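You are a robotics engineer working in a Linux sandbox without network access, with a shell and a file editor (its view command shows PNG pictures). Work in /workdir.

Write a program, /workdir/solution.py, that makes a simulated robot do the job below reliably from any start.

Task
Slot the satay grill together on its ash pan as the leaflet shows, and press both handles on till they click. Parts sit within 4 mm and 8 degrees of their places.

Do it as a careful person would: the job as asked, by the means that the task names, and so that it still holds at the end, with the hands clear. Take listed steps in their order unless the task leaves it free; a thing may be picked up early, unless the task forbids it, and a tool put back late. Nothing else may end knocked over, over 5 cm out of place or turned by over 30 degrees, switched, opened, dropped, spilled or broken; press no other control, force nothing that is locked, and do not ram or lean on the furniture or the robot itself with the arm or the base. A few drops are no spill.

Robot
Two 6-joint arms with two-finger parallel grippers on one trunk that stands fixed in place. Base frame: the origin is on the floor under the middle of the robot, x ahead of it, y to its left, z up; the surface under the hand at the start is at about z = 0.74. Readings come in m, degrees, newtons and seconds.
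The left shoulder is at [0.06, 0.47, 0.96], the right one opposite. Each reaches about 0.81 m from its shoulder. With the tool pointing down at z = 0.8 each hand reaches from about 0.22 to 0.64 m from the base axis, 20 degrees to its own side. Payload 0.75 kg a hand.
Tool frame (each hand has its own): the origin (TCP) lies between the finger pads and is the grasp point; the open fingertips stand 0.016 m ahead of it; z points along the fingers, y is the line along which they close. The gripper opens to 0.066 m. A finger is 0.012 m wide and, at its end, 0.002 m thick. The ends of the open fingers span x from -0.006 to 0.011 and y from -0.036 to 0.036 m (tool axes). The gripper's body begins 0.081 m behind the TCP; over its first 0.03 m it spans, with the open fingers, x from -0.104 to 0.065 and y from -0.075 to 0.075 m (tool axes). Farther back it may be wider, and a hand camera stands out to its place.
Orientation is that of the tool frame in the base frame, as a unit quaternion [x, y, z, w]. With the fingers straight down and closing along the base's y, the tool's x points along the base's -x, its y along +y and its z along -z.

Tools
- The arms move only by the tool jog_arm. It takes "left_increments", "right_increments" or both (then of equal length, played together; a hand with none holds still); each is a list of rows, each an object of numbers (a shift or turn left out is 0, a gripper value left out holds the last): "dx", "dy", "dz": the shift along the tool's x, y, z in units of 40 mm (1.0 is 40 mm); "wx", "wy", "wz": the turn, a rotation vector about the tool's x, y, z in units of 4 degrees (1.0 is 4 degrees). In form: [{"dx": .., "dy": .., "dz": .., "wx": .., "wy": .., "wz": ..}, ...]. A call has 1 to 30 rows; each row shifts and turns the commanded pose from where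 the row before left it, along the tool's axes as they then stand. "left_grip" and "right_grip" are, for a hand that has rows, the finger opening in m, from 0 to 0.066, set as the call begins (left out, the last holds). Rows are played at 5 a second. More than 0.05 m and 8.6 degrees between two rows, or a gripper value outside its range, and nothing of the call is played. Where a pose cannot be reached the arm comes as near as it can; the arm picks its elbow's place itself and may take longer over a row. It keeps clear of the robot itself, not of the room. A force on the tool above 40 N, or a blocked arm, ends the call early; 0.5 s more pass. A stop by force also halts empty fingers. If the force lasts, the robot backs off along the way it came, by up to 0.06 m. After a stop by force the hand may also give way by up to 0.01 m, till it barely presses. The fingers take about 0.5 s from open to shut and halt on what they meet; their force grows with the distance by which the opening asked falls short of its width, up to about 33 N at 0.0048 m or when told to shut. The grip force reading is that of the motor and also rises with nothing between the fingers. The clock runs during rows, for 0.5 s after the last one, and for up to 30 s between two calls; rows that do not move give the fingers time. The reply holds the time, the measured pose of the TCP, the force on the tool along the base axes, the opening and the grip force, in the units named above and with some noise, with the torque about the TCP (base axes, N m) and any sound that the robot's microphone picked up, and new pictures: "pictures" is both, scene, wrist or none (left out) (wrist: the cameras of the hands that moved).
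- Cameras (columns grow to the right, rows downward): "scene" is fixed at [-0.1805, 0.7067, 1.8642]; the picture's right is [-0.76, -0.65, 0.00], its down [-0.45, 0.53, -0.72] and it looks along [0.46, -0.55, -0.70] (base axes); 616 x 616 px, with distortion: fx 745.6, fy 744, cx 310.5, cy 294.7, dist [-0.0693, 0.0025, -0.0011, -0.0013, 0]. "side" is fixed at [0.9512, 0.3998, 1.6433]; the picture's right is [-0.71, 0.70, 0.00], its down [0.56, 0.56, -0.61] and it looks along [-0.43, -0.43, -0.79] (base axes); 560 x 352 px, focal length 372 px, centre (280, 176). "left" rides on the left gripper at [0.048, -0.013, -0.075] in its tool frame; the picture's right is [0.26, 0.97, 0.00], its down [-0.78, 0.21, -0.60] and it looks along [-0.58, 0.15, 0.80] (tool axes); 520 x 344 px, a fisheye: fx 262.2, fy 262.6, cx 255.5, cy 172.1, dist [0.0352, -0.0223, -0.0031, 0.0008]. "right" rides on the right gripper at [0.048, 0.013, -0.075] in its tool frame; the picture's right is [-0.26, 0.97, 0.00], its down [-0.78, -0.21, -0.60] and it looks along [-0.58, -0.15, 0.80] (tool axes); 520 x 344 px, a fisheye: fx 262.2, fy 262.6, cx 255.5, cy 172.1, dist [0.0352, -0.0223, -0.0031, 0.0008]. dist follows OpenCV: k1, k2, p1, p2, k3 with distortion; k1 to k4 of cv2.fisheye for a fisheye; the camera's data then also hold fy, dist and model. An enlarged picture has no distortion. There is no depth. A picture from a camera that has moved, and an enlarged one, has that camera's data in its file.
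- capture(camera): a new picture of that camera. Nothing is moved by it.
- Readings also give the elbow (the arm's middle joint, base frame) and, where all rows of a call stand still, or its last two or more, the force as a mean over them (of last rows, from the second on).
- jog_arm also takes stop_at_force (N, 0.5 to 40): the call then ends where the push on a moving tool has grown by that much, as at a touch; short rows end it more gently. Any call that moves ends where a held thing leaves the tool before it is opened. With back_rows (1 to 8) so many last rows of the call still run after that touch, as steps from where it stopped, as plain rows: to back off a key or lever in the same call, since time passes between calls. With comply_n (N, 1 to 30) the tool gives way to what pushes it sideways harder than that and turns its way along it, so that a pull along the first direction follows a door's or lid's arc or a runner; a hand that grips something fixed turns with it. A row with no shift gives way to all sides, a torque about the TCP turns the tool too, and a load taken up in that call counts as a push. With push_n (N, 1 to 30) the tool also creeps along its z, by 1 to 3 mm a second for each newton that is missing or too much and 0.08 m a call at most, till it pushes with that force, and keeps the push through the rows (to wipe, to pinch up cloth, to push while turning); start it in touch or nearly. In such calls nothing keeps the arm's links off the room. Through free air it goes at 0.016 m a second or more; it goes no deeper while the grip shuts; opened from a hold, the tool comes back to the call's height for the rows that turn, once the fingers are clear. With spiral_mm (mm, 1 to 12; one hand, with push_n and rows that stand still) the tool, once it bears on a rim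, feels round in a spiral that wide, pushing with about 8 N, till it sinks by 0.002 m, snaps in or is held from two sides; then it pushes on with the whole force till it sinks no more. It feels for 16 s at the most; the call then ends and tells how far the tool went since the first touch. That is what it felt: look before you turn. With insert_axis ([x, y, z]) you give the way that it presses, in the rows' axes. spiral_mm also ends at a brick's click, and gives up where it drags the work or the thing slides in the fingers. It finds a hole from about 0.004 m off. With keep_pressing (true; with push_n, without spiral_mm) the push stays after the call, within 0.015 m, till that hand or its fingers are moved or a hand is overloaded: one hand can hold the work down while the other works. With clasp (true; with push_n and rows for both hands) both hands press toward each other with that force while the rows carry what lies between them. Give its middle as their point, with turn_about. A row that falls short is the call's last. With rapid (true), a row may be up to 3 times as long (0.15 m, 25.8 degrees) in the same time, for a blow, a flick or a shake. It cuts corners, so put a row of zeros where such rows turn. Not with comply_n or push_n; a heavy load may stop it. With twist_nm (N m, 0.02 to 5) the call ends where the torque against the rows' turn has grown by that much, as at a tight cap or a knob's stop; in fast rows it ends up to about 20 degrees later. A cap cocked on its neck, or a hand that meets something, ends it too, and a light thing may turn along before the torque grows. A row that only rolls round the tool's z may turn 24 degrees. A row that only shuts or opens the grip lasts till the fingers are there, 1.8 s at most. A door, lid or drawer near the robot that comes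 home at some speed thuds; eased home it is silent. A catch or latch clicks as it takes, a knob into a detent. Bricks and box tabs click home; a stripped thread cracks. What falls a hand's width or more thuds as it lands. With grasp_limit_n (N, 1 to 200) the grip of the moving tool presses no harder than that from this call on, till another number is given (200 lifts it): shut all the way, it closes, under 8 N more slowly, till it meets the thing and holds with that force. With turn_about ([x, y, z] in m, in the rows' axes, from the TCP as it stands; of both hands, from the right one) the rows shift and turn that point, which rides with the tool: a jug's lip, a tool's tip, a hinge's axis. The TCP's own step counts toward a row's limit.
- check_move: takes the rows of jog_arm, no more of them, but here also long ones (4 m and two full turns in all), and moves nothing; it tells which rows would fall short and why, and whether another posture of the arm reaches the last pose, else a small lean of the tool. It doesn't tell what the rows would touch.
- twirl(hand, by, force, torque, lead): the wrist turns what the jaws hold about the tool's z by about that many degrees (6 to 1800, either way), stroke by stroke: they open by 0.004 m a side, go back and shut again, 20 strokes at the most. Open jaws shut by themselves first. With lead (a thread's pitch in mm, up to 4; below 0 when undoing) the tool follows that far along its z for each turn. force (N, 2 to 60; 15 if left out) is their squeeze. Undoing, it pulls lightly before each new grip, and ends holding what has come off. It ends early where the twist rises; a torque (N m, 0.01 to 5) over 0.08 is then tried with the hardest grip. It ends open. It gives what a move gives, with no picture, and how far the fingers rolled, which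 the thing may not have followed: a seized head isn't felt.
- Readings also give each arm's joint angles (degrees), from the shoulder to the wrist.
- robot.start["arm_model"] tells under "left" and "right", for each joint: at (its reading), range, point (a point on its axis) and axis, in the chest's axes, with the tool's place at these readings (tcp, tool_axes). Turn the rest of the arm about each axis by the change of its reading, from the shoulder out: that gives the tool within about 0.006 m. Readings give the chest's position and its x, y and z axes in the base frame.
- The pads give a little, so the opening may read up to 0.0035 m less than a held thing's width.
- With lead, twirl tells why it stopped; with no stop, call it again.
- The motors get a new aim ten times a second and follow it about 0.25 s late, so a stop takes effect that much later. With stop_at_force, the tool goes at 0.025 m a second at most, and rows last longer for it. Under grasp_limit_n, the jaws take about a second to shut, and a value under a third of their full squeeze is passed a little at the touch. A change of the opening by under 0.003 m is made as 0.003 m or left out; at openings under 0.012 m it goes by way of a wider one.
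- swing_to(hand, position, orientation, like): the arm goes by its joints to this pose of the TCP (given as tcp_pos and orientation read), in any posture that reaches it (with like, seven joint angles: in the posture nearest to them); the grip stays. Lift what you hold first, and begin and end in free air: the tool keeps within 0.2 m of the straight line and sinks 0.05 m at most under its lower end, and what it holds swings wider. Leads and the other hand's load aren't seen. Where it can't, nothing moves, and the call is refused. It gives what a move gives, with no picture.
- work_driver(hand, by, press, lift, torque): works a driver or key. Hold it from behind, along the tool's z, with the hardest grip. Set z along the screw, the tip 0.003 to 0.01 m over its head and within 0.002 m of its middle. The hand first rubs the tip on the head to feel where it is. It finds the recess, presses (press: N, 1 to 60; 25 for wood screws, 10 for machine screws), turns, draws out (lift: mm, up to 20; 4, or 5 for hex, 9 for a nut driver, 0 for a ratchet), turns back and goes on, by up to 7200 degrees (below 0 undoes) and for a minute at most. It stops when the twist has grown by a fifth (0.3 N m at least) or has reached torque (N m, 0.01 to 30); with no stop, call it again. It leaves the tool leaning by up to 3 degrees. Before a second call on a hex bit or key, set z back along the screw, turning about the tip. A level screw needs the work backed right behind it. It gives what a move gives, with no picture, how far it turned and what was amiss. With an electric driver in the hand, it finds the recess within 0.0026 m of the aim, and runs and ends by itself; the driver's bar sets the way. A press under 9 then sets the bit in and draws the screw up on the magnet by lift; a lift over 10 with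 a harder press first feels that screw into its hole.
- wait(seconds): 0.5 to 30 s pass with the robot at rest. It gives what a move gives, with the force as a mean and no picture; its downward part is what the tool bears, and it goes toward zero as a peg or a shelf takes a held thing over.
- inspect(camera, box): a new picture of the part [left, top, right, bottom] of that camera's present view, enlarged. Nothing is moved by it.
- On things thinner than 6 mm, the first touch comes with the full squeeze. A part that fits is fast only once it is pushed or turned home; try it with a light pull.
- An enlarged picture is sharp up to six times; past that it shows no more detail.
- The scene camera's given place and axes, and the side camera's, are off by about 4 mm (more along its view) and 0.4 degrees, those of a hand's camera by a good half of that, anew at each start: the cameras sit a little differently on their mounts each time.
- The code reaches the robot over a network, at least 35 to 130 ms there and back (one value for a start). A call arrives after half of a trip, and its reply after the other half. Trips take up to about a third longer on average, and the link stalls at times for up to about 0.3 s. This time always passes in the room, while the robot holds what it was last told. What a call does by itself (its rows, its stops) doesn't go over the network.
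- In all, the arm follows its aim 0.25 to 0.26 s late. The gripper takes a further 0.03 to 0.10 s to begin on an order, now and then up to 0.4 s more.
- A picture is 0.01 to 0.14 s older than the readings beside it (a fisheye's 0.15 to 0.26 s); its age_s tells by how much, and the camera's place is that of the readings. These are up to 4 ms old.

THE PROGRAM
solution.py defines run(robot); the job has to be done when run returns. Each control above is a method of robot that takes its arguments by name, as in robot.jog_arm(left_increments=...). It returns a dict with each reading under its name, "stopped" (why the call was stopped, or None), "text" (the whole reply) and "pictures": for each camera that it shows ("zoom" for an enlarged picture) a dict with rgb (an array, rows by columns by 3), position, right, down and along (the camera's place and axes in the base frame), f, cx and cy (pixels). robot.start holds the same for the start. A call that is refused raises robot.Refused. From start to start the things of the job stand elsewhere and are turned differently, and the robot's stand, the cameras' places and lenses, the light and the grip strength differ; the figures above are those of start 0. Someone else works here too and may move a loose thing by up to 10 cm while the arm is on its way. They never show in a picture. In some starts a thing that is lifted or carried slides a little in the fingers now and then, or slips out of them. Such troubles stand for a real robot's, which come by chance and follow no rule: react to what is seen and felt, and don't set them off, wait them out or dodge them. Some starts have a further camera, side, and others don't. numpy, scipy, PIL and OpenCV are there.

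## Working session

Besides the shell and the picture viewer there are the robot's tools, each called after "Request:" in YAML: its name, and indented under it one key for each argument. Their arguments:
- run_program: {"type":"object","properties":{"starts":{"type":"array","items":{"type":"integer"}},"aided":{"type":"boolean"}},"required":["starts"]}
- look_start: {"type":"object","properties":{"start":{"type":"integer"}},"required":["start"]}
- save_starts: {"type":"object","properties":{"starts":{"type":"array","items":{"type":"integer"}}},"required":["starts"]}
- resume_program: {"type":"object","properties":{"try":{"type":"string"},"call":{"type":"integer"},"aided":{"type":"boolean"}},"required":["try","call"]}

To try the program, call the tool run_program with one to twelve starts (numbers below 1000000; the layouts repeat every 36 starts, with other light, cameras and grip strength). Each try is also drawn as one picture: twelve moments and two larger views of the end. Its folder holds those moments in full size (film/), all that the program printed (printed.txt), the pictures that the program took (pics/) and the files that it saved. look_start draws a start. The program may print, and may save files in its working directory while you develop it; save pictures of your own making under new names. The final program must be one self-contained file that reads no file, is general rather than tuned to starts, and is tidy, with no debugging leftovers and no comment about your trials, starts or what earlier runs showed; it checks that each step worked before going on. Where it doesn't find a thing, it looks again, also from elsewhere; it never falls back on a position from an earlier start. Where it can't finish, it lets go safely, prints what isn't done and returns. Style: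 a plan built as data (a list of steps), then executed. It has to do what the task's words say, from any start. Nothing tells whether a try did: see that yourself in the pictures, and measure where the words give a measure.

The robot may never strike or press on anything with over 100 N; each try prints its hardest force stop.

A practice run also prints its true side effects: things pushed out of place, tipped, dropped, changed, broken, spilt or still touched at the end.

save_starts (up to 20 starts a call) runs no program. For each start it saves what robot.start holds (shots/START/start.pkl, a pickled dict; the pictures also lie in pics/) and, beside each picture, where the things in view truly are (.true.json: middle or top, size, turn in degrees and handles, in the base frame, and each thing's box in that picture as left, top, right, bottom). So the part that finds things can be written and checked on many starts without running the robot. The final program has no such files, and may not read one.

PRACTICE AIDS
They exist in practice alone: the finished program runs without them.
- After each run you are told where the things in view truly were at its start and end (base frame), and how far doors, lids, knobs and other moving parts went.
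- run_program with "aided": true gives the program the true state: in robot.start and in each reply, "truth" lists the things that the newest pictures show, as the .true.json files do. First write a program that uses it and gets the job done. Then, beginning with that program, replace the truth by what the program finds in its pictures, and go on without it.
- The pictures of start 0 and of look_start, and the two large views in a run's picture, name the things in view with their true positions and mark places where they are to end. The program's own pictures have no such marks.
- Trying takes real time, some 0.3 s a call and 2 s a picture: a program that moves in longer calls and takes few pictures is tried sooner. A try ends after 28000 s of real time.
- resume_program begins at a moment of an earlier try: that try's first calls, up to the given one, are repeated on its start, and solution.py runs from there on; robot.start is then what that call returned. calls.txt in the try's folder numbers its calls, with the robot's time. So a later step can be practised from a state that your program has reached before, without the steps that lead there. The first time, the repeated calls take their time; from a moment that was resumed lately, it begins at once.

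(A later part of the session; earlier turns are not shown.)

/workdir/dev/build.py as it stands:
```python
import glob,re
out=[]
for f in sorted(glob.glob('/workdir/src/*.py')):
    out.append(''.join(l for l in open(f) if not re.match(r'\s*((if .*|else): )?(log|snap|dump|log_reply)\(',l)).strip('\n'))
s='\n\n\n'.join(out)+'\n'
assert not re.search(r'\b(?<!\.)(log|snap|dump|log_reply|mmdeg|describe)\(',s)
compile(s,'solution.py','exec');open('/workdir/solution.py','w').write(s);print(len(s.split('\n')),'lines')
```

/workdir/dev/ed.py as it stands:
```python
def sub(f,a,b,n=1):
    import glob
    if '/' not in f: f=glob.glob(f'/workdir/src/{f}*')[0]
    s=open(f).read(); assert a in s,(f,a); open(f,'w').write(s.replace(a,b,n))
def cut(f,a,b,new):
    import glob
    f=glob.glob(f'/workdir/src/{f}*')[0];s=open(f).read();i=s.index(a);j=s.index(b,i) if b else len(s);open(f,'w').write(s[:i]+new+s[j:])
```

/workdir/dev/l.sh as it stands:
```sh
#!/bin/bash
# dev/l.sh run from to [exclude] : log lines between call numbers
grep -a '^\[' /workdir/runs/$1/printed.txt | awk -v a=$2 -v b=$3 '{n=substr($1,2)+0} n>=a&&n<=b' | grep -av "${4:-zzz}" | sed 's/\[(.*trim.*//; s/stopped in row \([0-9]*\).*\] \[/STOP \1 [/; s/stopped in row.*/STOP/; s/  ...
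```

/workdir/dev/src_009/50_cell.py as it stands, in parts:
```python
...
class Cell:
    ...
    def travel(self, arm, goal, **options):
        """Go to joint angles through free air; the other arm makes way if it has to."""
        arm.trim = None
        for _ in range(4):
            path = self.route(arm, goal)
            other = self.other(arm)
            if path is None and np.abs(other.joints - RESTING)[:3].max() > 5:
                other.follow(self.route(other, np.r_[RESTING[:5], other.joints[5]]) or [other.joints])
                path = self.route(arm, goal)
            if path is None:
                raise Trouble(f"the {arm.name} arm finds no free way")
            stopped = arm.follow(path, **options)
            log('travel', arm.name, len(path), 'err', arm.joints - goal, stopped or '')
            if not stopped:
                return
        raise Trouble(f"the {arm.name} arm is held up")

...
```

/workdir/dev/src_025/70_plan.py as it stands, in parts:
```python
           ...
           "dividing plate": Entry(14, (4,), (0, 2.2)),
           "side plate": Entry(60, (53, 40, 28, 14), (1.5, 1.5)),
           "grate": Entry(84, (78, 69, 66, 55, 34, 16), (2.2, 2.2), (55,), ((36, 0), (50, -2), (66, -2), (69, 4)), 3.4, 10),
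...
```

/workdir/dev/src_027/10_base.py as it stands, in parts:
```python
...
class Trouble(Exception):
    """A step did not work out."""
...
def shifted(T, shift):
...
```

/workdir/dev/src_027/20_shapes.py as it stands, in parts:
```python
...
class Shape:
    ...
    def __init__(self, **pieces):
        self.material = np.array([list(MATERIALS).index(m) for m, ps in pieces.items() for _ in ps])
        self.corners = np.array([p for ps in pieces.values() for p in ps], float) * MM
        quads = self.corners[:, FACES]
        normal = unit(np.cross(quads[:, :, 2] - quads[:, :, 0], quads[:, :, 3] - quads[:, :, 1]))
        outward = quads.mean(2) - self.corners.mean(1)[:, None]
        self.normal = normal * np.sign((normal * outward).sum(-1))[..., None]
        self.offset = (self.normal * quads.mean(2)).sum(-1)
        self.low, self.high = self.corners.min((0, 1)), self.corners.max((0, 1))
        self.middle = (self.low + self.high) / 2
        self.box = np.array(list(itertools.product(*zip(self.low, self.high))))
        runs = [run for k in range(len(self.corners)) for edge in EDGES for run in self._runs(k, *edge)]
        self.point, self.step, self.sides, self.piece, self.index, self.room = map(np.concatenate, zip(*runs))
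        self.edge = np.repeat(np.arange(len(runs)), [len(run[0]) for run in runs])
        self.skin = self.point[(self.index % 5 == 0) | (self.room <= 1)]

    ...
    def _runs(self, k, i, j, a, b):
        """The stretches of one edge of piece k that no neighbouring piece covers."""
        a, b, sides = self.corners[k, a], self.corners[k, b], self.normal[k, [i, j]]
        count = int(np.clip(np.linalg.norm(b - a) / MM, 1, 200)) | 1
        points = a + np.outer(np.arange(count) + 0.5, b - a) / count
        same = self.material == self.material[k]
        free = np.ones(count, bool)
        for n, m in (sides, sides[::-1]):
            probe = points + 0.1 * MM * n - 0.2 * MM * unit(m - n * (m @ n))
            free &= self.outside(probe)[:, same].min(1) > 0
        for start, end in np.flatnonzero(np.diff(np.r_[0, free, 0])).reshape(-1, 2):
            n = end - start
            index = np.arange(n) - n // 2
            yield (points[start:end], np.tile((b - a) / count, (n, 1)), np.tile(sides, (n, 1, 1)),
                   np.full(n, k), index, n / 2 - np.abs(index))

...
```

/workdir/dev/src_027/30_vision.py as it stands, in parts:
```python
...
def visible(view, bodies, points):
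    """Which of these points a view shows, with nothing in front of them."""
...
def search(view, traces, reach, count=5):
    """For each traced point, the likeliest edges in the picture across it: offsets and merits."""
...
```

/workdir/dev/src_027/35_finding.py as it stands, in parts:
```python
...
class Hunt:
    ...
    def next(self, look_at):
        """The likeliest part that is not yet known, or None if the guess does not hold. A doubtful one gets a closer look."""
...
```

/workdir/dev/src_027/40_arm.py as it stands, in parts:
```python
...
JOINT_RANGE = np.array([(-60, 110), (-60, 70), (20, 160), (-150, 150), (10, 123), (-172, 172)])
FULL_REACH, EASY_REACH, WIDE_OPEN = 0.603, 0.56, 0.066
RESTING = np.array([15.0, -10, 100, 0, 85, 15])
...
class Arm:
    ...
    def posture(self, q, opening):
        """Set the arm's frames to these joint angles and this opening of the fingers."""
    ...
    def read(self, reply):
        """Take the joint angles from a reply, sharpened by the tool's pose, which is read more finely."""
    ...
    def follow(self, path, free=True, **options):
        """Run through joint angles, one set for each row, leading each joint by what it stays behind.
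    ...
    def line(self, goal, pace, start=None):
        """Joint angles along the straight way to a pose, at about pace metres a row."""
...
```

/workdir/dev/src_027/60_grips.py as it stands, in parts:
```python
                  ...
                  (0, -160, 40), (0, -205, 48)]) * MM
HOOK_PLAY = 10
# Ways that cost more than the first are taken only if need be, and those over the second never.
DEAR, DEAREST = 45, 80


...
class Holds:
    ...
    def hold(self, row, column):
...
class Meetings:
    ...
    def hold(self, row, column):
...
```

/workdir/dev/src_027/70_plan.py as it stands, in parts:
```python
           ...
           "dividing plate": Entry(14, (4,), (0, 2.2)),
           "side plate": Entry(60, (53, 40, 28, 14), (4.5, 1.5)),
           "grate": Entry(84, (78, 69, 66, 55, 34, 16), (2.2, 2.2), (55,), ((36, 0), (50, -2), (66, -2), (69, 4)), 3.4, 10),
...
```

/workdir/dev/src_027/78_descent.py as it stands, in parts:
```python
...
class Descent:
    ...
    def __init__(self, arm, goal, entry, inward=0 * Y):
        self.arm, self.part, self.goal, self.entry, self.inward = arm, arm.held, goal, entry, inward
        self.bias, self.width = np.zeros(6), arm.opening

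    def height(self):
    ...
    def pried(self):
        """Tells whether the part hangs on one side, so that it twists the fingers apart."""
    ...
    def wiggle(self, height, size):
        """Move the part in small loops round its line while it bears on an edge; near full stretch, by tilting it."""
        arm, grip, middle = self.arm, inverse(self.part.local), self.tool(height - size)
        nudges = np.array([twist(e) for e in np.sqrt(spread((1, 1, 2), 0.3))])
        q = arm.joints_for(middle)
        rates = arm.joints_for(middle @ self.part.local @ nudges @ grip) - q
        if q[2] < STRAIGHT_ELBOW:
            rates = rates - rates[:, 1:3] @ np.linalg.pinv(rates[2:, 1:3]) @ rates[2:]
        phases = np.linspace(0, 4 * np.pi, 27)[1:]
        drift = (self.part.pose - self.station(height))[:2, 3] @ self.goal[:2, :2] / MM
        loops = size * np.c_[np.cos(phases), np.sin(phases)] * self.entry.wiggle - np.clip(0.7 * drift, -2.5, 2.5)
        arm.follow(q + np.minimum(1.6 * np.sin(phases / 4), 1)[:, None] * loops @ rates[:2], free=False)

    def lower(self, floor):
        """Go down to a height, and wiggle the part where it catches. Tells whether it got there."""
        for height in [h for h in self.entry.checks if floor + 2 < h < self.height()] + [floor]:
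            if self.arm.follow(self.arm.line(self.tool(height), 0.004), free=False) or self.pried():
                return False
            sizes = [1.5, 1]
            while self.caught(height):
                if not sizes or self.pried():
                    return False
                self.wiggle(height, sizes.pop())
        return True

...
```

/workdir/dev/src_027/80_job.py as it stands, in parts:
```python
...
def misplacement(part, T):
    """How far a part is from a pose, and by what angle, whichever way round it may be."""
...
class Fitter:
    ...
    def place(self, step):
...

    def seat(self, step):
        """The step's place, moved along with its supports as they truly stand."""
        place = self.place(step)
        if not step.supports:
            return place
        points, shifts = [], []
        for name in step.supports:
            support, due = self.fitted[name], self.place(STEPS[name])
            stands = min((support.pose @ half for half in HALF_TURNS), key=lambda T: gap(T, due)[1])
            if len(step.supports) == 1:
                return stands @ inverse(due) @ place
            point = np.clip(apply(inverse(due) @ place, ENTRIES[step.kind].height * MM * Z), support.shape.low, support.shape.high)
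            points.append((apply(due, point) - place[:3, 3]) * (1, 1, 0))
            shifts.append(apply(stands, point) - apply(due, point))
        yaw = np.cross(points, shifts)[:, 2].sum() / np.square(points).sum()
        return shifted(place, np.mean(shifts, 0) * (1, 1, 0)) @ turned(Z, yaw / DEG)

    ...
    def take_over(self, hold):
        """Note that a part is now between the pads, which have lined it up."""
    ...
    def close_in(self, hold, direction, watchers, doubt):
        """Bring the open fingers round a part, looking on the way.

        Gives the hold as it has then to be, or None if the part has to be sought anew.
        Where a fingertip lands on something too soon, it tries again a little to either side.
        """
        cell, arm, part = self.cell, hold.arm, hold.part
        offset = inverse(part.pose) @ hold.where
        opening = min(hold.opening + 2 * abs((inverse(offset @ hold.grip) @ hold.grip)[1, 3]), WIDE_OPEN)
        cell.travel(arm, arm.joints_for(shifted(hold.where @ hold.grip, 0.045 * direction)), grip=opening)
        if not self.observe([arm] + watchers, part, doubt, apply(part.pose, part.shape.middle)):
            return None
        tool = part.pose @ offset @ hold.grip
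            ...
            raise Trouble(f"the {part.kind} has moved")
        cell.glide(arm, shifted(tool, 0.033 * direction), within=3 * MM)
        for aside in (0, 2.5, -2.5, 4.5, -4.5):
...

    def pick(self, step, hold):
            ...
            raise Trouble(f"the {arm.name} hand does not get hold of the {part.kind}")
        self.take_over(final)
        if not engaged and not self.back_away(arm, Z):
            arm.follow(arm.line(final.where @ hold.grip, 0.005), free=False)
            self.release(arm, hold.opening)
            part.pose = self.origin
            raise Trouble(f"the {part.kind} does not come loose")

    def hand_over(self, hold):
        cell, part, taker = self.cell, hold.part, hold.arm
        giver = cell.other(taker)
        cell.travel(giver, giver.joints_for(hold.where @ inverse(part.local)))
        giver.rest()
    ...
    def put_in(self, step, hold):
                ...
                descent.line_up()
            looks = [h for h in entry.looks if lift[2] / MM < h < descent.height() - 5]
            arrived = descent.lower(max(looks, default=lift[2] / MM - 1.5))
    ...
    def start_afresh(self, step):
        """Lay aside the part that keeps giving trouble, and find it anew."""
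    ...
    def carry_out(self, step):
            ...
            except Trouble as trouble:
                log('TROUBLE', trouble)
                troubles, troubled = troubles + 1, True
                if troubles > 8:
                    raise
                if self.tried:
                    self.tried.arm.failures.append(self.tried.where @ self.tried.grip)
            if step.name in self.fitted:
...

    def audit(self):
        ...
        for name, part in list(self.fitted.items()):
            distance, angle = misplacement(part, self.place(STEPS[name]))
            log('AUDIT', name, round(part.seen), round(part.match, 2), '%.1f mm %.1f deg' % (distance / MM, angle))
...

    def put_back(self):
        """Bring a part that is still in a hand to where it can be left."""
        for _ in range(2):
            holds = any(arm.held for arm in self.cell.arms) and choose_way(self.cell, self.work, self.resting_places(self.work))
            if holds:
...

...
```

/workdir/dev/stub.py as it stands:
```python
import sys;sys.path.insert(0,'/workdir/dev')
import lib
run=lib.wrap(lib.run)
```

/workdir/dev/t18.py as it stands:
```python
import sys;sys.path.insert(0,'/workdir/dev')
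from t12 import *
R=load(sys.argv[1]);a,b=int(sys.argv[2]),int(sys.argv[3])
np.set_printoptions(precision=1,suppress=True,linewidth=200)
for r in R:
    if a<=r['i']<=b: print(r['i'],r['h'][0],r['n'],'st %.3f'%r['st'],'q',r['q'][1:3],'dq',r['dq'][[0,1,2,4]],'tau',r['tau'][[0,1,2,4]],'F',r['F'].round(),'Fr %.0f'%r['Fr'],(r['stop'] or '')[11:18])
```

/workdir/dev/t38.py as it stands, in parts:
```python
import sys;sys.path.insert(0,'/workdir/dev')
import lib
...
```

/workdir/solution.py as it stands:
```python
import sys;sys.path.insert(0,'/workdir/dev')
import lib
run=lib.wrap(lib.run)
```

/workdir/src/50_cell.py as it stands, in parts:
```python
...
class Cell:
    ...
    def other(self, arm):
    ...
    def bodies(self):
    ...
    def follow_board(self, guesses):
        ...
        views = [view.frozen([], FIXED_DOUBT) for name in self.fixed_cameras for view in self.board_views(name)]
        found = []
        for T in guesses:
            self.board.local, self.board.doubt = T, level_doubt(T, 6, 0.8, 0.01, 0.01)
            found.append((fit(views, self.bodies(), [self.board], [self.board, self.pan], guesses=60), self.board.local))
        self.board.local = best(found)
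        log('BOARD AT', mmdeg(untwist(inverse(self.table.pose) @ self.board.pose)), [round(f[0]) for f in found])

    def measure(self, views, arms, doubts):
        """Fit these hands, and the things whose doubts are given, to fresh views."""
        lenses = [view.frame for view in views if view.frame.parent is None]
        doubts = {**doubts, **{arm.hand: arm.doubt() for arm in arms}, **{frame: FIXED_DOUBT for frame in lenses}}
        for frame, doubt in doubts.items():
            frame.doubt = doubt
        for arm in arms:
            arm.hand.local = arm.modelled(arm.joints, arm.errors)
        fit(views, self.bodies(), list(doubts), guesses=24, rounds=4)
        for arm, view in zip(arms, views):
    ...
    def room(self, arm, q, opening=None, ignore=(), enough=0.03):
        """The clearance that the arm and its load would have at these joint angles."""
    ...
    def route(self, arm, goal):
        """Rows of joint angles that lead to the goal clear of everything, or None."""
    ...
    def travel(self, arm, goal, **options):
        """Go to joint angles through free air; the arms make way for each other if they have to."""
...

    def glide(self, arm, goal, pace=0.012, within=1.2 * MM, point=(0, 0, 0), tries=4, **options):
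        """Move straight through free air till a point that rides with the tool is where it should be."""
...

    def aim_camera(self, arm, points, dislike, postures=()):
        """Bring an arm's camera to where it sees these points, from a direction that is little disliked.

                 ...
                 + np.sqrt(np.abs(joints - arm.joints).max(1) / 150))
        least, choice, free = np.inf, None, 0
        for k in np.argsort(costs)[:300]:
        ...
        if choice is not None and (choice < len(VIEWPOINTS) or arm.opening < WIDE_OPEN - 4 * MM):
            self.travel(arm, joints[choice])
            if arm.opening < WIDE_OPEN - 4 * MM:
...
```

```bash
cd /workdir && grep -a 'slot\|hunt handle' runs/027_start85/printed.txt | cut -c1-100; dev/l.sh 027_start85 640 765 'aim\|travel\|glide' 150 | head -60
```

```text
[57 106s]   hunt handle 0.91 [196] 98 0.96 [ 486.19 -471.39  751.04]
[57 106s] slot -1.0 False [0.   0.   0.01 0.   0.01 0.   0.01 0.  ]
[60 116s] slot -0.0 True [0.03]
[63 121s] slot 0.0 True [0.08]
[63 121s] slot 1.0 False []
[63 123s]   hunt handle 0.89 [277] 130 0.97 [ 415.12 -401.04  762.03]
[63 123s] slot -1.0 True [0. 0. 0. 0. 0. 0. 0. 0.]
[66 127s] slot -0.0 False [0.]
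[66 128s] slot 0.0 False [0.   0.02]
[66 128s] slot 1.0 True []
[1073 3091s]   hunt handle 0.87 [157] 84 0.88 [400.26 -16.56 761.01]
[1073 3091s] slot -1.0 False [0.   0.   0.03 0.   0.01 0.01]
[1076 3099s] slot -0.0 True [0.74 0.83 0.79]
[640] see handle 27 0.83 [-1.6 3.4 -1.18 -0.55 0.2 -0.5 ] 
[644] grasp left handle 23.0 [-0.47 -0.16 0.43 0.12 -0.23 -0.19]
[645] way directly 0.4 l#0 c0.4 lean24 at(-7,24) w22/50 s554 n1
[653] see handle 57 0.63 [ 1.73 0.67 -1.07 -0.39 -0.71 -1.07] 
[654] line [-1.2 -0.52 0.27 0.22 0.47 -0.1 ]
[655] down 11 [ 0.97 -2.35 14.45 -0.14 -0.33 0.05] [7.1, -10.5, 11.9]
[656] down 11 [ 0.02 -0.39 14.88 -0.44 -0.01 -0.08] [14.8, -17.1, 0.5]
[658] down 11 [ 0.6 -0.84 14.39 -0.29 -0.09 0.09] [14.8, -17.4, 0.0]
[664] see handle 58 0.66 [-0.45 -0.52 0.63 -1.29 -0.08 0.69] 
[665] line [-0.79 -0.3 -0.66 0.04 0.23 -0.32]
[666] down 11 [ 0.48 -2.61 14.42 -0.34 -0.64 -0.29] [8.1, -11.6, 12.9]
[667] down 11 [-0.2 -1.9 14.21 -0.39 -0.22 -0.13] [8.1, -10.0, 9.9]
[668] down 11 [ 0.44 -2.39 13.84 -0.39 -0.3 -0.3 ] [-1.5, -1.7, 7.5]
[674] see handle 54 0.62 [ 0.39 -0.36 0.7 -1.16 -0.73 -0.49] 
[675] line [-0.42 -0.06 -0.89 0.01 0.27 -0.09]
[676] down 11 [-0.4 -0.48 13.98 -0.02 0.15 -0.24] [-5.2, 4.8, 6.2]
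[677] down 11 [ 0.63 0.14 13.68 0.16 -0.24 -0.07] [-10.1, 10.0, 3.1]
[678] down 11 [ 0.68 -2.16 13.04 -0.25 -0.56 -0.32] [9.4, -12.3, 10.0]
[679] down 5 [ 0.78 -4.14 12.87 -0.88 -0.78 -0.35] [10.5, -13.7, 13.1]
[680] down 5 [ 0.91 -3.64 12.64 -0.58 -0.88 -0.39] [-0.7, -1.5, 8.8]
[681] down 5 [ 0.2 -2.66 11.78 -0.36 -0.99 -0.34] [9.3, -13.6, 13.8]
[687] see handle 59 0.59 [-0.44 -0.94 1.87 -2.01 0.69 0.22] 
[688] line [-0.3 -0.69 -0.94 0.24 0.39 0.1 ]
[689] down 11 [ 0.21 -0.63 14.58 0.13 -0.16 -0.35] [7.8, -11.8, 12.4]
[690] down 11 [ 0.63 -0.59 14.41 -0.09 -0.43 -0.07] [-1.7, -0.2, 6.5]
[691] down 11 [ 0.31 -2.06 13.98 -0.2 -0.44 -0.41] [-1.1, -0.7, 8.1]
[697] see handle 59 0.61 [-0.12 -0.46 0.78 -1.2 0.2 -0.11] 
[697] TROUBLE the handle has slid in the fingers
[698] way directly 2.8 l#0 c2.8 lean24 at(-8,21) w22/50 s572 n1
[704] see handle 61 0.58 [-0.17 -0.06 0.14 -0.12 -0.24 -0.27] 
[705] line [ 0.35 0.45 1.71 -0.03 -0.18 0.03]
[706] down 11 [ 0.38 -0.75 15.37 -0.34 -0.28 -0.14] [-1.2, -0.1, 8.0]
[707] down 11 [ 0.62 -1.92 15.25 -0.31 -0.69 -0.23] [-2.0, -0.1, 7.2]
[708] down 11 [ 0.28 -2.68 14.56 -0.16 -0.73 -0.49] [1.6, -4.8, 8.7]
[714] see handle 58 0.62 [-0.14 0.14 0.46 -0.07 0.89 0.11] 
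[715] line [ 0.04 0.63 -2.82 0.27 0.31 -0.21]
[716] down 11 [ 0.54 -0.07 14.85 0.04 0.14 -0.15] [-6.6, 5.4, 4.9]
[717] down 11 [ 0.48 -1.2 14.27 -0.24 -0.54 -0.27] [6.2, -7.6, 8.6]
[718] down 11 [ 0.13 -2.08 14.08 -0.33 -0.46 -0.26] [-4.1, 2.7, 6.9]
[724] see handle 58 0.6 [-0.13 -0.2 0.52 -0.2 0.43 -0.02] 
[725] line [-0.13 -0.37 -0.07 -0.2 0.06 -0.1 ]
[726] down 11 [-0.12 -1.54 14.92 -0.36 -0.41 -0.2 ] [5.0, -8.6, 10.0]
[727] down 11 [ 0.18 0.72 14.72 0.09 -0.26 -0.05] [-11.6, 12.2, 3.0]
[728] down 11 [ 0.23 -2.85 13.99 -0.26 -0.7 -0.7 ] [2.0, -3.5, 7.5]
[734] see handle 56 0.56 [-0.03 -0.12 0.51 0.19 0.21 -0.52] 
[735] line [ 0.02 -0.09 3.4 -0.12 0.03 -0.28]
[736] down 11 [ 0.33 -0.88 14.64 -0.31 -0.06 -0.1 ] [2.1, -4.4, 8.6]
[737] down 11 [ 0.55 -0.43 14.14 -0.32 -0.44 -0.19] [4.5, -6.4, 8.4]
[738] down 11 [ 0.5 -2.06 13.85 -0.39 -0.72 -0.31] [3.3, -7.1, 8.6]
[744] see handle 60 0.55 [-0.36 -0.05 0.2 -0.17 1.26 0.53] 
[745] line [ 0.67 0.13 1.1 -0.15 0.01 0.11]
[746] down 11 [ 0.95 -1.43 15.16 -0.18 -0.64 -0.15] [8.5, -11.1, 11.8]
[747] down 11 [ 0.91 1.07 14.84 -0.23 -0.27 0.07] [-10.8, 10.6, 4.1]
[748] down 11 [ 0.27 -1.62 13.92 -0.12 -0.61 -0.52] [-2.3, 0.1, 7.6]
[754] see handle 56 0.61 [-0.31 0.16 1.33 0.09 0.23 0.25] 
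[755] line [ 0.6 0.37 0.44 -0.12 0.27 -0.18]
[756] down 11 [ 1.06 -0.71 14.59 -0.21 -0.29 -0.09] [6.0, -7.7, 8.6]
[757] down 11 [ 1.37 -0.98 14.11 -0.29 -0.66 -0.34] [0.5, -1.6, 7.9]
[758] down 11 [ 0.88 -0.41 13.43 -0.08 -0.69 -0.45] [-0.1, -2.2, 7.5]
[759] TROUBLE the left handle does not go in
```

```bash
cd /workdir && dev/l.sh 027_start73 222 246 'aim\|travel\|glide' 120 | head -20; dev/l.sh 027_start81 250 275 'aim\|travel\|glide' 120 | head -20; grep -a retrieve runs/027*/printed.txt
```

```text
[224] see side plate 88 0.88 [ 0.03 -0.05 -0.28 0.04 -0.02 -0.01] 
[231] grasp left side plate 2.9 [ 0.36 -0.77 0.06 -0.09 -0.2 0.06]
[232] way directly 1.3 l#0 c1.3 lean30 at(27,56) w3/31 s556 n1
[236] REPLY ['STOP 4 [-13.4, 13.3, -4.1]
[245] see side plate 116 0.92 [ 0.61 0.12 0.93 0.06 -0.32 0.12] 
[246] line [ 0.31 0.04 -6.66 0.42 -0.25 0.15]
[255] see side plate 25 0.96 [ 3.13 0.27 -1.95 -0.09 -3.8 -0.25] 
[258] line [ 0.64 -0.42 -2.98 -0.02 -0.33 -0.14]
[259] down 53 [-0.84 -2.42 55.11 -0.31 0. 0.17] [2.0, -2.3, 1.5]
[260] down 40 [ 0.08 -1.73 40.58 -0.24 -0.07 0.21] [4.9, -3.0, 2.2]
[261] down 28 [-2.63 -3.68 35.8 -0.69 0.53 0.16] [2.9, -0.1, 6.1]
[262] down 28 [-1.01 -2.31 32.63 -0.01 0.5 0.11] [-20.4, 19.0, 1.1]
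[263] down 28 [-0.82 -1.12 30.04 -0.39 0.26 -0.23] [-21.8, 19.2, 0.8]
[264] down 14 [-0.66 -1.49 28.86 -0.28 0.72 -0.17] [-3.2, 8.4, 15.7]
[265] REPLY ['STOP 8 [5.8, -2.3, 3.7]
[265] down 14 [-0.42 -1.04 27.71 -0.15 0.32 -0.25] [5.8, -2.3, 3.7]
[266] REPLY ['STOP 7 [3.3, -1.7, 3.1]
[266] down 14 [ 3.17 -1.3 21.55 -0.16 -0.08 0.05] [3.3, -1.7, 3.1]
[272] see side plate 104 0.9 [-1.79 -0.39 2.32 0.05 4.8 0.46] 
[273] down 14 [ 2.02 0.58 9.66 0.04 -0.2 0.26] [-8.5, 8.3, 0.2]
[274] down -2 [-0.26 0.13 -0.07 -0.22 0.1 0.26] [3.1, -1.3, 5.8]
runs/027_start112/printed.txt:[81 210s] retrieve 74 0.9 [485.8  313.5  750.16  -4.4   -0.05   0.06]
runs/027_start94/printed.txt:[130 288s] retrieve 138 0.91 [495.33 129.63 749.9    0.13   0.14   0.03]
```

```bash
cd /workdir; cat > dev/t39.py <<'E'
import glob,re,collections
C=collections.defaultdict(list)
for d in sorted(glob.glob('/workdir/runs/02[1-9]_start*')):
    w=None
    for l in open(d+'/printed.txt',errors='ignore'):
        if ' way ' in l and 'TROUBLE' not in l: w=re.search(r' w(\d+)/',l)[1]
        m=re.search(r'grasp \w+ handle (\S+)',l)
        if m: C[w].append((round(float(m[1]),1),d[14:]))
for w,v in C.items():
    print(w,sorted(collections.Counter(x for x,_ in v).items()));print([x for x in v if abs(x[0]-int(w)+.9)>.7])
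E
python3 dev/t39.py; dev/l.sh 027_start85 794 832 'aim\|glide' 150 | head -24; dev/l.sh 027_start73 224 238 'zzz' 150; python3 dev/t18.py 027_start73 231 237;python3 dev/t18.py 027_start81 261 267
```

```text
22 [(20.7, 2), (20.8, 8), (20.9, 8), (21.0, 18), (21.1, 83), (21.2, 38), (21.3, 14), (21.4, 1), (23.0, 4), (23.2, 1)]
[(23.0, '027_start85'), (23.0, '027_start85'), (23.2, '027_start85'), (23.0, '027_start85'), (23.0, '027_start85')]
24 [(21.1, 1), (21.3, 1), (22.9, 1), (23.0, 3), (23.1, 4), (23.2, 2)]
[(21.1, '023_start37'), (21.3, '027_start85')]
[794] down 11 [-0.09 -3.4 15.96 -0.7 -0.27 -0.12] [12.9, -16.0, -0.4]
[800] see handle 57 0.65 [ 0.25 0.72 -0.53 0.33 2.01 -0.21] 
[800] TROUBLE the handle has slid in the fingers
[801] way hand_to_hand 19.5 r#0 c1.4 lean63 at(28,12) w24/46 s477 n1 | r#55 c15.6 lean24 at(28,12) w24/52 s368 n4646
[802] travel left 26 err [-0.1 0.13 0.21 -0.2 0.25 0.27]
[804] travel right 20 err [ 0.2 -0.29 0.48 0.28 -0.17 -0.05]
[809] see handle 50 0.65 [ 0.65 1.11 -0.33 2.42 -0.73 0.06] 
[813] grasp right handle 21.3 [-0.1 0.76 0.51 0.25 0.09 0.23]
[815] way hand_to_hand 4.5 l#0 c1.5 lean38 at(-7,24) w22/44 s499 n1 | l#556 c0.5 lean24 at(-7,24) w22/50 s513 n472
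[818] travel right 71 err [-0.24 -0.06 0. -0.7 0.12 0.4 ]
[820] travel left 10 err [-0.1 -0.11 -0.33 -0.62 0.58 0.38]
[825] see handle 52 0.55 [-0.2 -0.29 0.18 0.05 1.89 0.69] 
[829] grasp left handle 23.2 [ 0.15 0.18 1.89 -0.07 -0.26 0.16]
[831] way by_the_board 3.9 l#141 c0.4 lean24 at(-7,25) w22/50 s521 n34 | l#141 c0.6 lean24 at(-7,24) w22/50 s515 n138 | l#0 c0.4 lean24 at(-7,24) w22/
[224] see side plate 88 0.88 [ 0.03 -0.05 -0.28 0.04 -0.02 -0.01] 
[225] glide left 1 miss 0.37 mm 0.23 deg 
[228] glide left 2 miss 11.77 mm 0.94 deg 
[230] glide left 1 miss 1.29 mm 0.14 deg 
[231] grasp left side plate 2.9 [ 0.36 -0.77 0.06 -0.09 -0.2 0.06]
[232] way directly 1.3 l#0 c1.3 lean30 at(27,56) w3/31 s556 n1
[234] travel left 31 err [ 0.16 -0.17 0.08 -0.18 -0.02 -0.2 ]
[235] aim right 2.8533024489749765 6 [-0.19 0. 0.1 ]
[236] REPLY ['STOP 4 [-13.4, 13.3, -4.1]
231 l 4 st 0.564 q [55.4 54.2] dq [ 0.1  0.1 -0.1  0.2] tau [-0.1  1.4  3.   2. ] F [-12.   4.   0.] Fr -12 
232 l 8 st 0.566 q [51.4 53.2] dq [ 0.1 -4.  -1.   3. ] tau [-2.4  2.  -3.6 -4.8] F [24. -4. -8.] Fr 24 
233 l 30 st 0.567 q [46.1 52.5] dq [33.9 -5.3 -0.7 -9.2] tau [0.9 2.  3.6 2.8] F [-9.  8. -2.] Fr -12 
234 l 2 st 0.567 q [46.3 52.5] dq [ 0.   0.2  0.  -0.6] tau [-0.1 -0.8 -0.6 -0. ] F [ 1. -1.  2.] Fr 2 
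235 l 1 st 0.568 q [46.2 52.1] dq [ 0.  -0.1 -0.4  0.3] tau [0.5 5.1 5.4 2.6] F [-10.   9.  -8.] Fr -15 
236 l 23 st 0.568 q [44.4 51.9] dq [ 0.  -1.8 -0.2  3.9] tau [0.8 3.3 5.5 3.9] F [-13.  13.  -4.] Fr -19 row 4 (
237 r 30 st 0.472 q [ 3.9 89. ] dq [-11.4 -49.5  36.6  24.7] tau [-0.1 -0.5 -4.1 -2.9] F [12.  5.  3.] Fr 13 
261 l 7 st 0.558 q [49. 57.] dq [ 0.   0.6  0.2 -1.2] tau [-1.1 -3.6 -2.3 -0.3] F [ 3. -0.  6.] Fr 3 
262 l 27 st 0.558 q [49.2 57.1] dq [-0.2  0.2  0.1  0.3] tau [1.4 1.8 6.3 4.7] F [-20.  19.   1.] Fr -28 
263 l 27 st 0.557 q [49.1 57.7] dq [ 0.2 -0.1  0.6 -0.5] tau [2.2 2.4 7.  5.2] F [-22.  19.   1.] Fr -29 
264 l 7 st 0.556 q [49.1 58.2] dq [-0.2  0.   0.5 -0.4] tau [-1.6 -8.3 -3.   1.2] F [-3.  8. 16.] Fr -6 
265 l 27 st 0.557 q [49.4 57.7] dq [ 0.1  0.3 -0.5  0.4] tau [-1.8 -3.2 -3.1 -1.6] F [ 6. -2.  4.] Fr 6 row 8 (
266 l 27 st 0.554 q [49.4 58.8] dq [-0.2  0.   1.1 -0.8] tau [-0.8 -2.6 -2.3 -1.1] F [ 3. -2.  3.] Fr 4 row 7 (
267 l 5 st 0.554 q [48.8 58.8] dq [ 0.1 -0.6  0.   0.2] tau [-0.7  4.2 -0.4 -2.3] F [ 10. -10. -10.] Fr 13 
```

```bash
cd /workdir && cat > /tmp/e.py <<'E'
import sys;sys.path.insert(0,'/workdir/dev')
from ed import *
sub('70','(53, 40, 28, 14), (4.5, 1.5))','(53, 40, 28, 14), (1.5, 1.5))')
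sub('78','''        self.bias, self.width = np.zeros(6), arm.opening
''','''        self.bias, self.width, self.sweep = np.zeros(6), arm.opening, np.array(entry.wiggle, float)
''')
sub('78','* self.entry.wiggle - np.clip','* self.sweep - np.clip')
sub('78','        arm.follow(q + np.minimum(1.6','        return arm.follow(q + np.minimum(1.6')
sub('78','''                if not sizes or self.pried():
                    return False
                self.wiggle(height, sizes.pop())
''','''                if not sizes or self.pried() or self.wiggle(height, sizes.pop()):
                    return False
''')
sub('78','''        """Move the part in small loops round its line while it bears on an edge; near full stretch, by tilting it."""
''','''        """Move the part in small loops round its line while it bears on an edge. Tells whether the robot stopped short.

        Near full stretch the loops are made by tilting it.
        """
''')
sub('80','''            looks = [h for h in entry.looks''','''            if step.name in SIDE_PLATES:
                # A cross plate that leans slips into its slot only under a wide sweep.
                descent.sweep[0] = np.clip(max(self.misfit(name)[1] for name in step.supports), entry.wiggle[0], 4.5)
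            looks = [h for h in entry.looks''')
sub('80','''    def seat(self, step):''','''    def misfit(self, name):
        return misplacement(self.fitted[name], self.place(STEPS[name]))

    def seat(self, step):''')
sub('80','distance, angle = misplacement(part, self.place(STEPS[name]))','distance, angle = self.misfit(name)')
sub('80','''            raise Trouble(f"the {part.kind} does not come loose")
''','''            raise Trouble(f"the {part.kind} does not come loose")
        if part.kind == "handle" and not engaged and abs(width + PAD_GIVE - hold.width) > 1.2 * MM:
            # Its width shows that the slot is not on the side where it seemed to be.
            log('TROUBLE rolled handle')
            self.start_afresh(step)
''')
sub('80','''        self.take_over(final)
        if not engaged and not self.back_away''','''        self.take_over(final)
        width = arm.opening
        if not engaged and not self.back_away''')
sub('40','FULL_REACH, EASY_REACH, WIDE_OPEN = 0.603, 0.56, 0.066','FULL_REACH, EASY_REACH, WIDE_OPEN, PAD_GIVE = 0.603, 0.56, 0.066, 0.00095')
cut('50','''        least, choice, free = np.inf, None, 0''','''            self.travel(arm, joints[choice])''','''        found = []
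        for k in np.argsort(costs)[:300]:
            if len(found) > 30 or found and costs[k] > min(found)[0] + 0.2:
                break
            rooms = []
            for q in [*postures, other.joints]:
                other.posture(q, other.opening)
                rooms.append(self.room(arm, joints[k], WIDE_OPEN) if min(rooms, default=1) >= 0.03 else 0)
            if min(rooms) >= 0.03:
                arm.posture(joints[k], WIDE_OPEN)
                found.append((costs[k] + 6 * (1 - visible(self.lenses[arm.name], self.bodies(), points).mean()), k))
                arm.posture(arm.joints, arm.opening)
        choice = next((k for _, k in sorted(found)[:4] if not other.held or self.route(arm, joints[k])), None)
        log('aim', arm.name, min(found, default=None), len(found), offsets[choice] if choice is not None else None)
        if choice is not None and (choice < len(VIEWPOINTS) or arm.opening < WIDE_OPEN - 4 * MM):
''')
E
python3 /tmp/e.py; python3 -c "
import sys;sys.path.insert(0,'dev');import lib"; dev/l.sh 027_start85 829 850 'aim\|glide' 150 | head;  dev/l.sh 027_start85 1046 1060 'aim\|glide' 150 | head; dev/l.sh 027_start85 618 640 'aim\|glide' 150 | head
```

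```text
[829] grasp left handle 23.2 [ 0.15 0.18 1.89 -0.07 -0.26 0.16]
[831] way by_the_board 3.9 l#141 c0.4 lean24 at(-7,25) w22/50 s521 n34 | l#141 c0.6 lean24 at(-7,24) w22/50 s515 n138 | l#0 c0.4 lean24 at(-7,24) w22/
[833] travel left 7 err [-0.08 -0.15 -0.1 0.46 -0.16 -0.45]
[837] see handle 30 0.78 [-0.36 0.31 1.09 0.21 0.81 -0.63] 
[838] down 8 [-0.56 -0.9 7.47 -0.31 0.05 0.02] [2.4, -2.5, 3.3]
[839] down -2 [-0.37 -0.4 -0.26 -0.04 0.19 0. ] [-7.4, 11.8, 6.1]
[841] way directly 1.0 l#0 c0.6 lean24 at(-7,24) w22/50 s515 n2 | l#0 c0.4 lean24 at(-7,24) w22/50 s549 n3
[843] travel left 30 err [ 0.04 0.08 0.31 0.26 0.18 -0.23]
[847] see handle 30 0.82 [-1.07 0.23 -0.71 -0.63 0.18 0.77] 
[1046] see handle 59 0.75 [-0.28 0.11 -0.05 0.3 1.46 0.27] 
[1046] TROUBLE the handle has slid in the fingers
[1047] way directly 2.2 l#572 c2.2 lean48 at(-14,21) w22/50 s492 n37
[1048] travel left 16 err [-0.03 0.03 -0.01 -0.19 0.14 0.14]
[1052] see handle 28 0.71 [-1.03 -0.39 0.41 -0.12 0.23 -0.15] 
[1053] down 8 [ 0.08 -0.44 8.54 -0.37 0.13 -0.1 ] [-4.0, 9.0, 5.7]
[1054] down -2 [ 0.92 -0.19 0.19 -0.02 -0.17 -0.19] [-4.0, 12.7, 6.6]
[1056] LOST handle
[1057] travel right 21 err [-0.13 -0.1 0.15 -0.32 -0.29 -0.1 ]
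[619] see handle 41 0.74 [ 0.04 -0.15 -0.08 -1.39 0.31 -1.23] 
[623] grasp right handle 23.0 [-0.04 0.04 0.55 0.15 -0.47 -0.04]
[624] way by_the_board 3.7 r#143 c0.3 lean6 at(-2,24) w22/50 s554 n13 | l#143 c0.5 lean24 at(-7,24) w22/50 s535 n59 | l#0 c0.4 lean24 at(-7,24) w22/50
[626] travel right 25 err [ 0.14 -0.21 -0.11 -0.19 -0.03 0.28]
[630] see handle 29 0.87 [-0.51 -1.2 0.27 -0.38 -0.75 0.25] 
[631] down 8 [-1.8 -0.35 8.68 0.03 -0.07 0.26] [-0.2, 0.4, 4.0]
[632] down -2 [-0.68 0.9 0.27 0.29 -0.11 -0.02] [-7.0, -8.8, 3.7]
[634] way directly 0.9 l#0 c0.5 lean24 at(-7,24) w22/50 s535 n3 | l#0 c0.4 lean24 at(-7,24) w22/50 s554 n4
[636] travel left 20 err [-0.18 0.46 -0.73 0.23 0.31 -0.46]
[640] see handle 27 0.83 [-1.6 3.4 -1.18 -0.55 0.2 -0.5 ] 
```

```bash
cd /workdir && cat > /tmp/e.py <<'E'
import sys;sys.path.insert(0,'/workdir/dev')
from ed import *
sub('40','FULL_REACH, EASY_REACH, WIDE_OPEN, PAD_GIVE = 0.603, 0.56, 0.066, 0.00095','FULL_REACH, EASY_REACH, WIDE_OPEN = 0.603, 0.56, 0.066')
sub('80','''        width = arm.opening
''','''        rolled = part.kind == "handle" and (arm.opening > HANDLE_GAUGE) != (hold.width > HANDLE_GAUGE)
''')
sub('80','''        if part.kind == "handle" and not engaged and abs(width + PAD_GIVE - hold.width) > 1.2 * MM:
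            # Its width shows that the slot is not on the side where it seemed to be.
            log('TROUBLE rolled handle')
            self.start_afresh(step)
''','''        if rolled and not engaged:
            self.start_afresh(step)
            raise Trouble("the handle's slot is not on the side where it seemed to be")
''')
sub('60','HOOK_PLAY = 10\n','''HOOK_PLAY = 10
# The fingers read less than this across a handle's slot, and more if the slot faces one of them.
HANDLE_GAUGE = 0.0221
''')
sub('80','''        for _ in range(2):
            holds = any(''','''        for _ in range(4):
            holds = any(''')
E
python3 /tmp/e.py; python3 dev/build.py; cat > dev/chk.py <<'E'
import ast,re,sys,builtins
s=open('/workdir/solution.py').read();t=ast.parse(s)
loads={n.id for n in ast.walk(t) if isinstance(n,ast.Name) and isinstance(n.ctx,ast.Load)}
attrs={n.attr for n in ast.walk(t) if isinstance(n,ast.Attribute) and isinstance(n.ctx,ast.Load)}
stores={n.id for n in ast.walk(t) if isinstance(n,ast.Name) and isinstance(n.ctx,ast.Store)}
defs={n.name for n in ast.walk(t) if isinstance(n,(ast.FunctionDef,ast.ClassDef))}
imps={(a.asname or a.name) for n in ast.walk(t) if isinstance(n,(ast.Import,ast.ImportFrom)) for a in n.names}
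args={n.arg for n in ast.walk(t) if isinstance(n,ast.arg)}|{n.name for n in ast.walk(t) if isinstance(n,ast.ExceptHandler)}
print('unused',(stores|defs|imps)-loads-attrs);print('undefined',loads-stores-defs-imps-args-set(dir(builtins)))
print('attrs never read',{n.attr for n in ast.walk(t) if isinstance(n,ast.Attribute) and isinstance(n.ctx,ast.Store)}-attrs)
top={n.id for m in t.body if isinstance(m,ast.Assign) for x in m.targets for n in ast.walk(x) if isinstance(n,ast.Name)}|defs|imps|set(dir(builtins))
fs=[f for m in t.body for f in ([m] if isinstance(m,ast.FunctionDef) else m.body if isinstance(m,ast.ClassDef) else []) if isinstance(f,ast.FunctionDef)]
for f in fs:
    st={n.id for n in ast.walk(f) if isinstance(n,ast.Name) and isinstance(n.ctx,ast.Store)}|{n.arg for n in ast.walk(f) if isinstance(n,ast.arg)}|{n.name for n in ast.walk(f) if isinstance(n,ast.ExceptHandler)}
    ld={n.id for n in ast.walk(f) if isinstance(n,ast.Name) and isinstance(n.ctx,ast.Load)}
    if st-ld-{'_','self'} or ld-st-top: print(f.name,'unused',st-ld-{'_','self'},'undefined',ld-st-top)
L=s.split('\n');print('long',sum(len(l)>120 for l in L),max(map(len,L)))
E
python3 dev/chk.py; cp dev/stub.py solution.py
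```

```text
2402 lines
unused {'__init__', '_'}
undefined set()
attrs never read {'piece'}
glide unused {'k', 'stopped'} undefined set()
confirm unused {'column', 'row'} undefined set()
carry_out unused {'trouble'} undefined set()
long 51 141
```

```bash
cd /workdir && cat > /tmp/e.py <<'E'
import sys;sys.path.insert(0,'/workdir/dev')
from ed import *
sub('20','self.sides, self.piece, self.index','self.sides, self.index')
sub('20','np.full(n, k), index, n / 2','index, n / 2')
cut('50','    def glide(self','    def aim_camera','''    def glide(self, arm, goal, pace, within, tries, free=True):
        """Move straight, at about pace metres a row, till the tool is within so much of its goal."""
        for _ in range(tries):
            arm.follow(arm.line(goal, pace), free)
            distance, angle = gap(arm.hand.pose, goal)
            log('glide', arm.name, 'miss %.2f mm %.2f deg' % (distance / MM, angle))
            if distance < within and angle < 600 * within:
                break

''')
sub('80','cell.glide(arm, shifted(tool, 0.033 * direction), within=3 * MM)','cell.glide(arm, shifted(tool, 0.033 * direction), 0.012, 3 * MM, tries=4)')
sub('80','''                log('TROUBLE', trouble)
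                troubles, troubled = troubles + 1, True
                if troubles > 8:
                    raise
''','''                log('TROUBLE', trouble)
                troubles, troubled = troubles + 1, True
                if troubles > 8:
                    raise
                print(f"Trying the {step.name} again: {trouble}.")
''')
E
python3 /tmp/e.py; grep -n 'glide(' src/*.py; awk 'length>120 && !/^ *(if .*: )?log\(/ {print substr(FILENAME,5,2)":"FNR":"$0}' src/*.py
```

```text
src/50_cell.py:247:    def glide(self, arm, goal, pace, within, tries, free=True):
src/80_job.py:161:        cell.glide(arm, shifted(tool, 0.033 * direction), 0.012, 3 * MM, tries=4)
src/80_job.py:165:            cell.glide(arm, aim, 0.005, 2 * MM, tries=2, free=False)
20:181:    [((-22.4, 19.8), 5.8, -41.7), ((-24.6, 28.5), 5.5, -47), ((-27.5, 29), 6.5, -58), ((-22, 21.5), 7, -65), ((-21, 21), 7, -82)]]
30:250:    """Fit a part from each of some starts, given as a bonus, a pose on its parent and a doubt; keep the best outcome."""
35:89:        yield shifted(T, -(cast(things, above, unit(rays)).distance - np.linalg.norm(rays, axis=1)).min(initial=0.4) * Z)
35:117:        clue = (sum(s.before_points() for s in self.stains) - 0.2) / (sum(s.shown for s in self.stains) + 0.5) - self.penalty
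35:124:            merits = self.merits(clue, places, turns) - 0.15 * np.arccos(np.abs(turns.as_matrix()[:, 2]).max(1).clip(0, 1))
35:153:        """The likeliest part that is not yet known, or None if the guess does not hold. A doubtful one gets a closer look."""
35:181:            profile = np.convolve(np.median(tint(view.colours(view.project(points)))[..., 0], axis=1), np.ones(2) / 2, "valid")
35:182:            shades.append(max(min(profile[:k].max(), profile[k:].max()) - profile[k] for k in range(4, len(profile) - 4)))
40:25:            0.04, 0.15, 0.08, 0.05, 0.05, 0.05, np.full(6, 0.05), 0, 0.08, 0.1, 0.3, 0.3, 0.3, 0.5, 1.5, 0.5, 2.0, 0.025] ** 2))
40:62:        self.error_prior = block_diag(np.diag(np.square([1.3, 0.6, 0.8, 3.5, 2, 2.5])), spread((12, 12, 5), 0.3), spread(0.7, 0.2))
40:90:        rise, bend = np.arccos(np.clip([(a * a + c * c - b * b) / (2 * a * c), (c * c - a * a - b * b) / (2 * a * b)], -1, 1))
40:141:        strain = (np.maximum([(stretch - EASY_REACH) / 0.014, (stretch - 0.58) / 0.0045, (18 - room) / 9], 0) ** 3).sum(0)
40:146:        count = sum((np.linalg.norm((tools - T)[:, :3, 3], axis=1) < 0.025) & (np.linalg.norm((tools - T)[:, :3, :3], axis=(1, 2)) < 0.4)
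40:183:        self.sightings = self.sightings[:10] + self.sightings[10:][-25:] + [(self.joints, self.hand.local, self.hand.doubt)]
40:209:        self.joints = q + np.linalg.solve(J.T @ weight @ J + np.eye(6) / 0.035 ** 2, J.T @ weight @ untwist(back @ told))
40:243:        axes = [-self.side * Z, upper[:3, 1], upper[:3, 1], -self.side * lower[:3, 2], lower[:3, 1], -self.side * hand[:3, 2]]
40:272:                rows = [a + (b - a) * share for a, b, way in ((first, top, up), (top, rows[-1], down)) for share in eased(way / pace)]
50:95:            found.append((fit(views, self.bodies(), [self.board], [self.board, self.pan], guesses=60), self.board.local))
50:119:            self.board.local, self.board.doubt = pose((x, y, BOARD_TOP), turn(Z, yaw)), spread((15, 15, 1), (0.2, 0.2, 2))
50:150:            tries = (tool_pose(place + share * (arm.shoulder - place) * (1, 1, 0), -arm.side * heading, lean, -arm.side * spin)
50:180:                          [b for b in self.things() + other.gripper + other.links if b not in movers and b not in ignore], enough)
50:201:            return path if all(clear(q, margin) and clear((q + last) / 2, margin) for q, last in zip(path, [a] + path)) else None
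50:207:            return [tuple(arm.bent(q))] + [tuple(np.clip(r, *JOINT_RANGE.T)) for pair in zip(swung, risen) for r in pair]
60:42:        place = np.array([along, shape.high[1] / MM + HOOK_PLAY + max(lean, 0) / 7, top - 5.5 + FINGER_HALF_WIDTH * abs(np.sin(lean * DEG))])
60:62:    "side plate": [face_grips(SHAPES["side plate"], mirrored((0, 55), (18, 57), (27, 56), (36, 55), (45, 56), (54, 57)))],
60:67:    "handle": [tip_grips([(0, 6)], range(-48, 49, 6), 0, 22), tip_grips(mirrored((13, 6)), range(-48, 49, 12), 0, 22, 3)]
60:130:            for play, least, price in ((28, 0.7, 0), (21, 0.7, 0.1), (14, 0.7, 0.4), (9, 0.7, 1.2), (5, 0.5, 4), (4, -2, 12)):
60:180:            self.strains[table, column] = table.arm.strain(tools) + table.arm.aversion(tools) + np.maximum(0.5 + tools[:, 2, 2], 0) ** 2
60:193:            free = (clearance(giver.gripper + giver.links + [Frame(self.places[k], shape=self.part.shape)], things) > 0.02
70:38:           "grate": Entry(84, (78, 69, 66, 55, 34, 16), (2.2, 2.2), (55,), ((36, 0), (50, -2), (66, -2), (69, 4)), 3.4, 10),
70:74:                and clearance([ghost], others, 13 * MM) > 12 * MM and clearance([ghost], [cell.board], 4 * MM) > 3.5 * MM):
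70:86:        places = [shifted(part.shape.spun(unrolled(part), turned(X, roll)), 0.16 * abs(roll) * MM * Z) for roll in rolls]
70:97:    return [(seat @ pose(lift * MM * Z) @ leant(lean, SIDE_SLOT + 4) @ half, cost, (ENTRIES[kind].height - lift + 10) * MM)
70:122:    for yaw, (along, grips) in itertools.product(range(0, 360, 90 if part.kind == "grate" else 180), HOOKS[part.kind].items()):
70:124:        ends = list(itertools.takewhile(free, (place @ T @ inverse(place) @ part.pose for T in shoves(part.shape, along))))
70:126:            yield by_raking, Holds(cell, arm, part, grips, [place], 0, 0.045), Holds(cell, arm, part, GRIPS[part.kind], ends, 0, 0.04)
70:131:    starts, grips, ways = [source for source in sources(cell, part) if source.costs.min() < DEAREST], GRIPS[part.kind], []
75:55:        """Look these patches over up to a height, forget the parts that are gone from there, and find those that are missing."""
75:88:                view = self.peer(apply(T, np.outer((-15, 0, 15), X * MM)), unit(np.copysign(1, T[2, 1]) * T[:3, 1] - T[:3, 2]), 8)
75:100:        rounds = [first, (RIGHT_HALF, 0.05), (AROUND + np.multiply(NEST, MM), 0.125)] + [(strip, 0.05) for strip in STRIPS]
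78:18:        return pose(T[:3, 3], (self.arm.leant_to(T @ grip, stretch, 0.9 * (stretch > EASY_REACH)) @ self.part.local)[:3, :3])
78:32:            if np.hypot(miss[0], abs(miss[1]) + abs(miss[5]) * self.part.shape.high[0]) < 1.5 * MM and abs(miss[2]) < 3.5 * MM:
80:50:            point = np.clip(apply(inverse(due) @ place, ENTRIES[step.kind].height * MM * Z), support.shape.low, support.shape.high)
80:81:            refit(views, cell.bodies(), part, [(3 * (x == 0), part.local @ pose(x * MM * X), doubt + spread((4, 0, 0), 0))
80:139:            if all(self.cell.room(arm, arm.joints_for(station(way)), opening, enough=0.02) >= 0.02 for opening in (0, None)):
80:199:        final = self.close_in(hold._replace(where=part.pose), -(part.pose @ hold.grip)[:3, 2], [giver], slip_doubt(part))
80:277:        moved = apply(inverse(hook.where) @ end.where @ inverse(part.pose) @ hook.where, (tip[0], part.shape.high[1] + 2 * MM, 0))
80:281:        arm.follow([path[0], *itertools.takewhile(lambda q: self.cell.room(arm, q, ignore=[part]) > 0, path)], free=False)
80:337:            return self.lose(part, [shifted(self.place(step), h * MM * Z) for h in np.arange(0, ENTRIES[step.kind].height, 6)])
80:349:        return [(part.shape.spun(T, roll), cost, 0.04) for T, (roll, cost) in itertools.product(free_spots(self.cell, part), rolls)]
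80:457:            holds = any(arm.held for arm in self.cell.arms) and choose_way(self.cell, self.work, self.resting_places(self.work))
```

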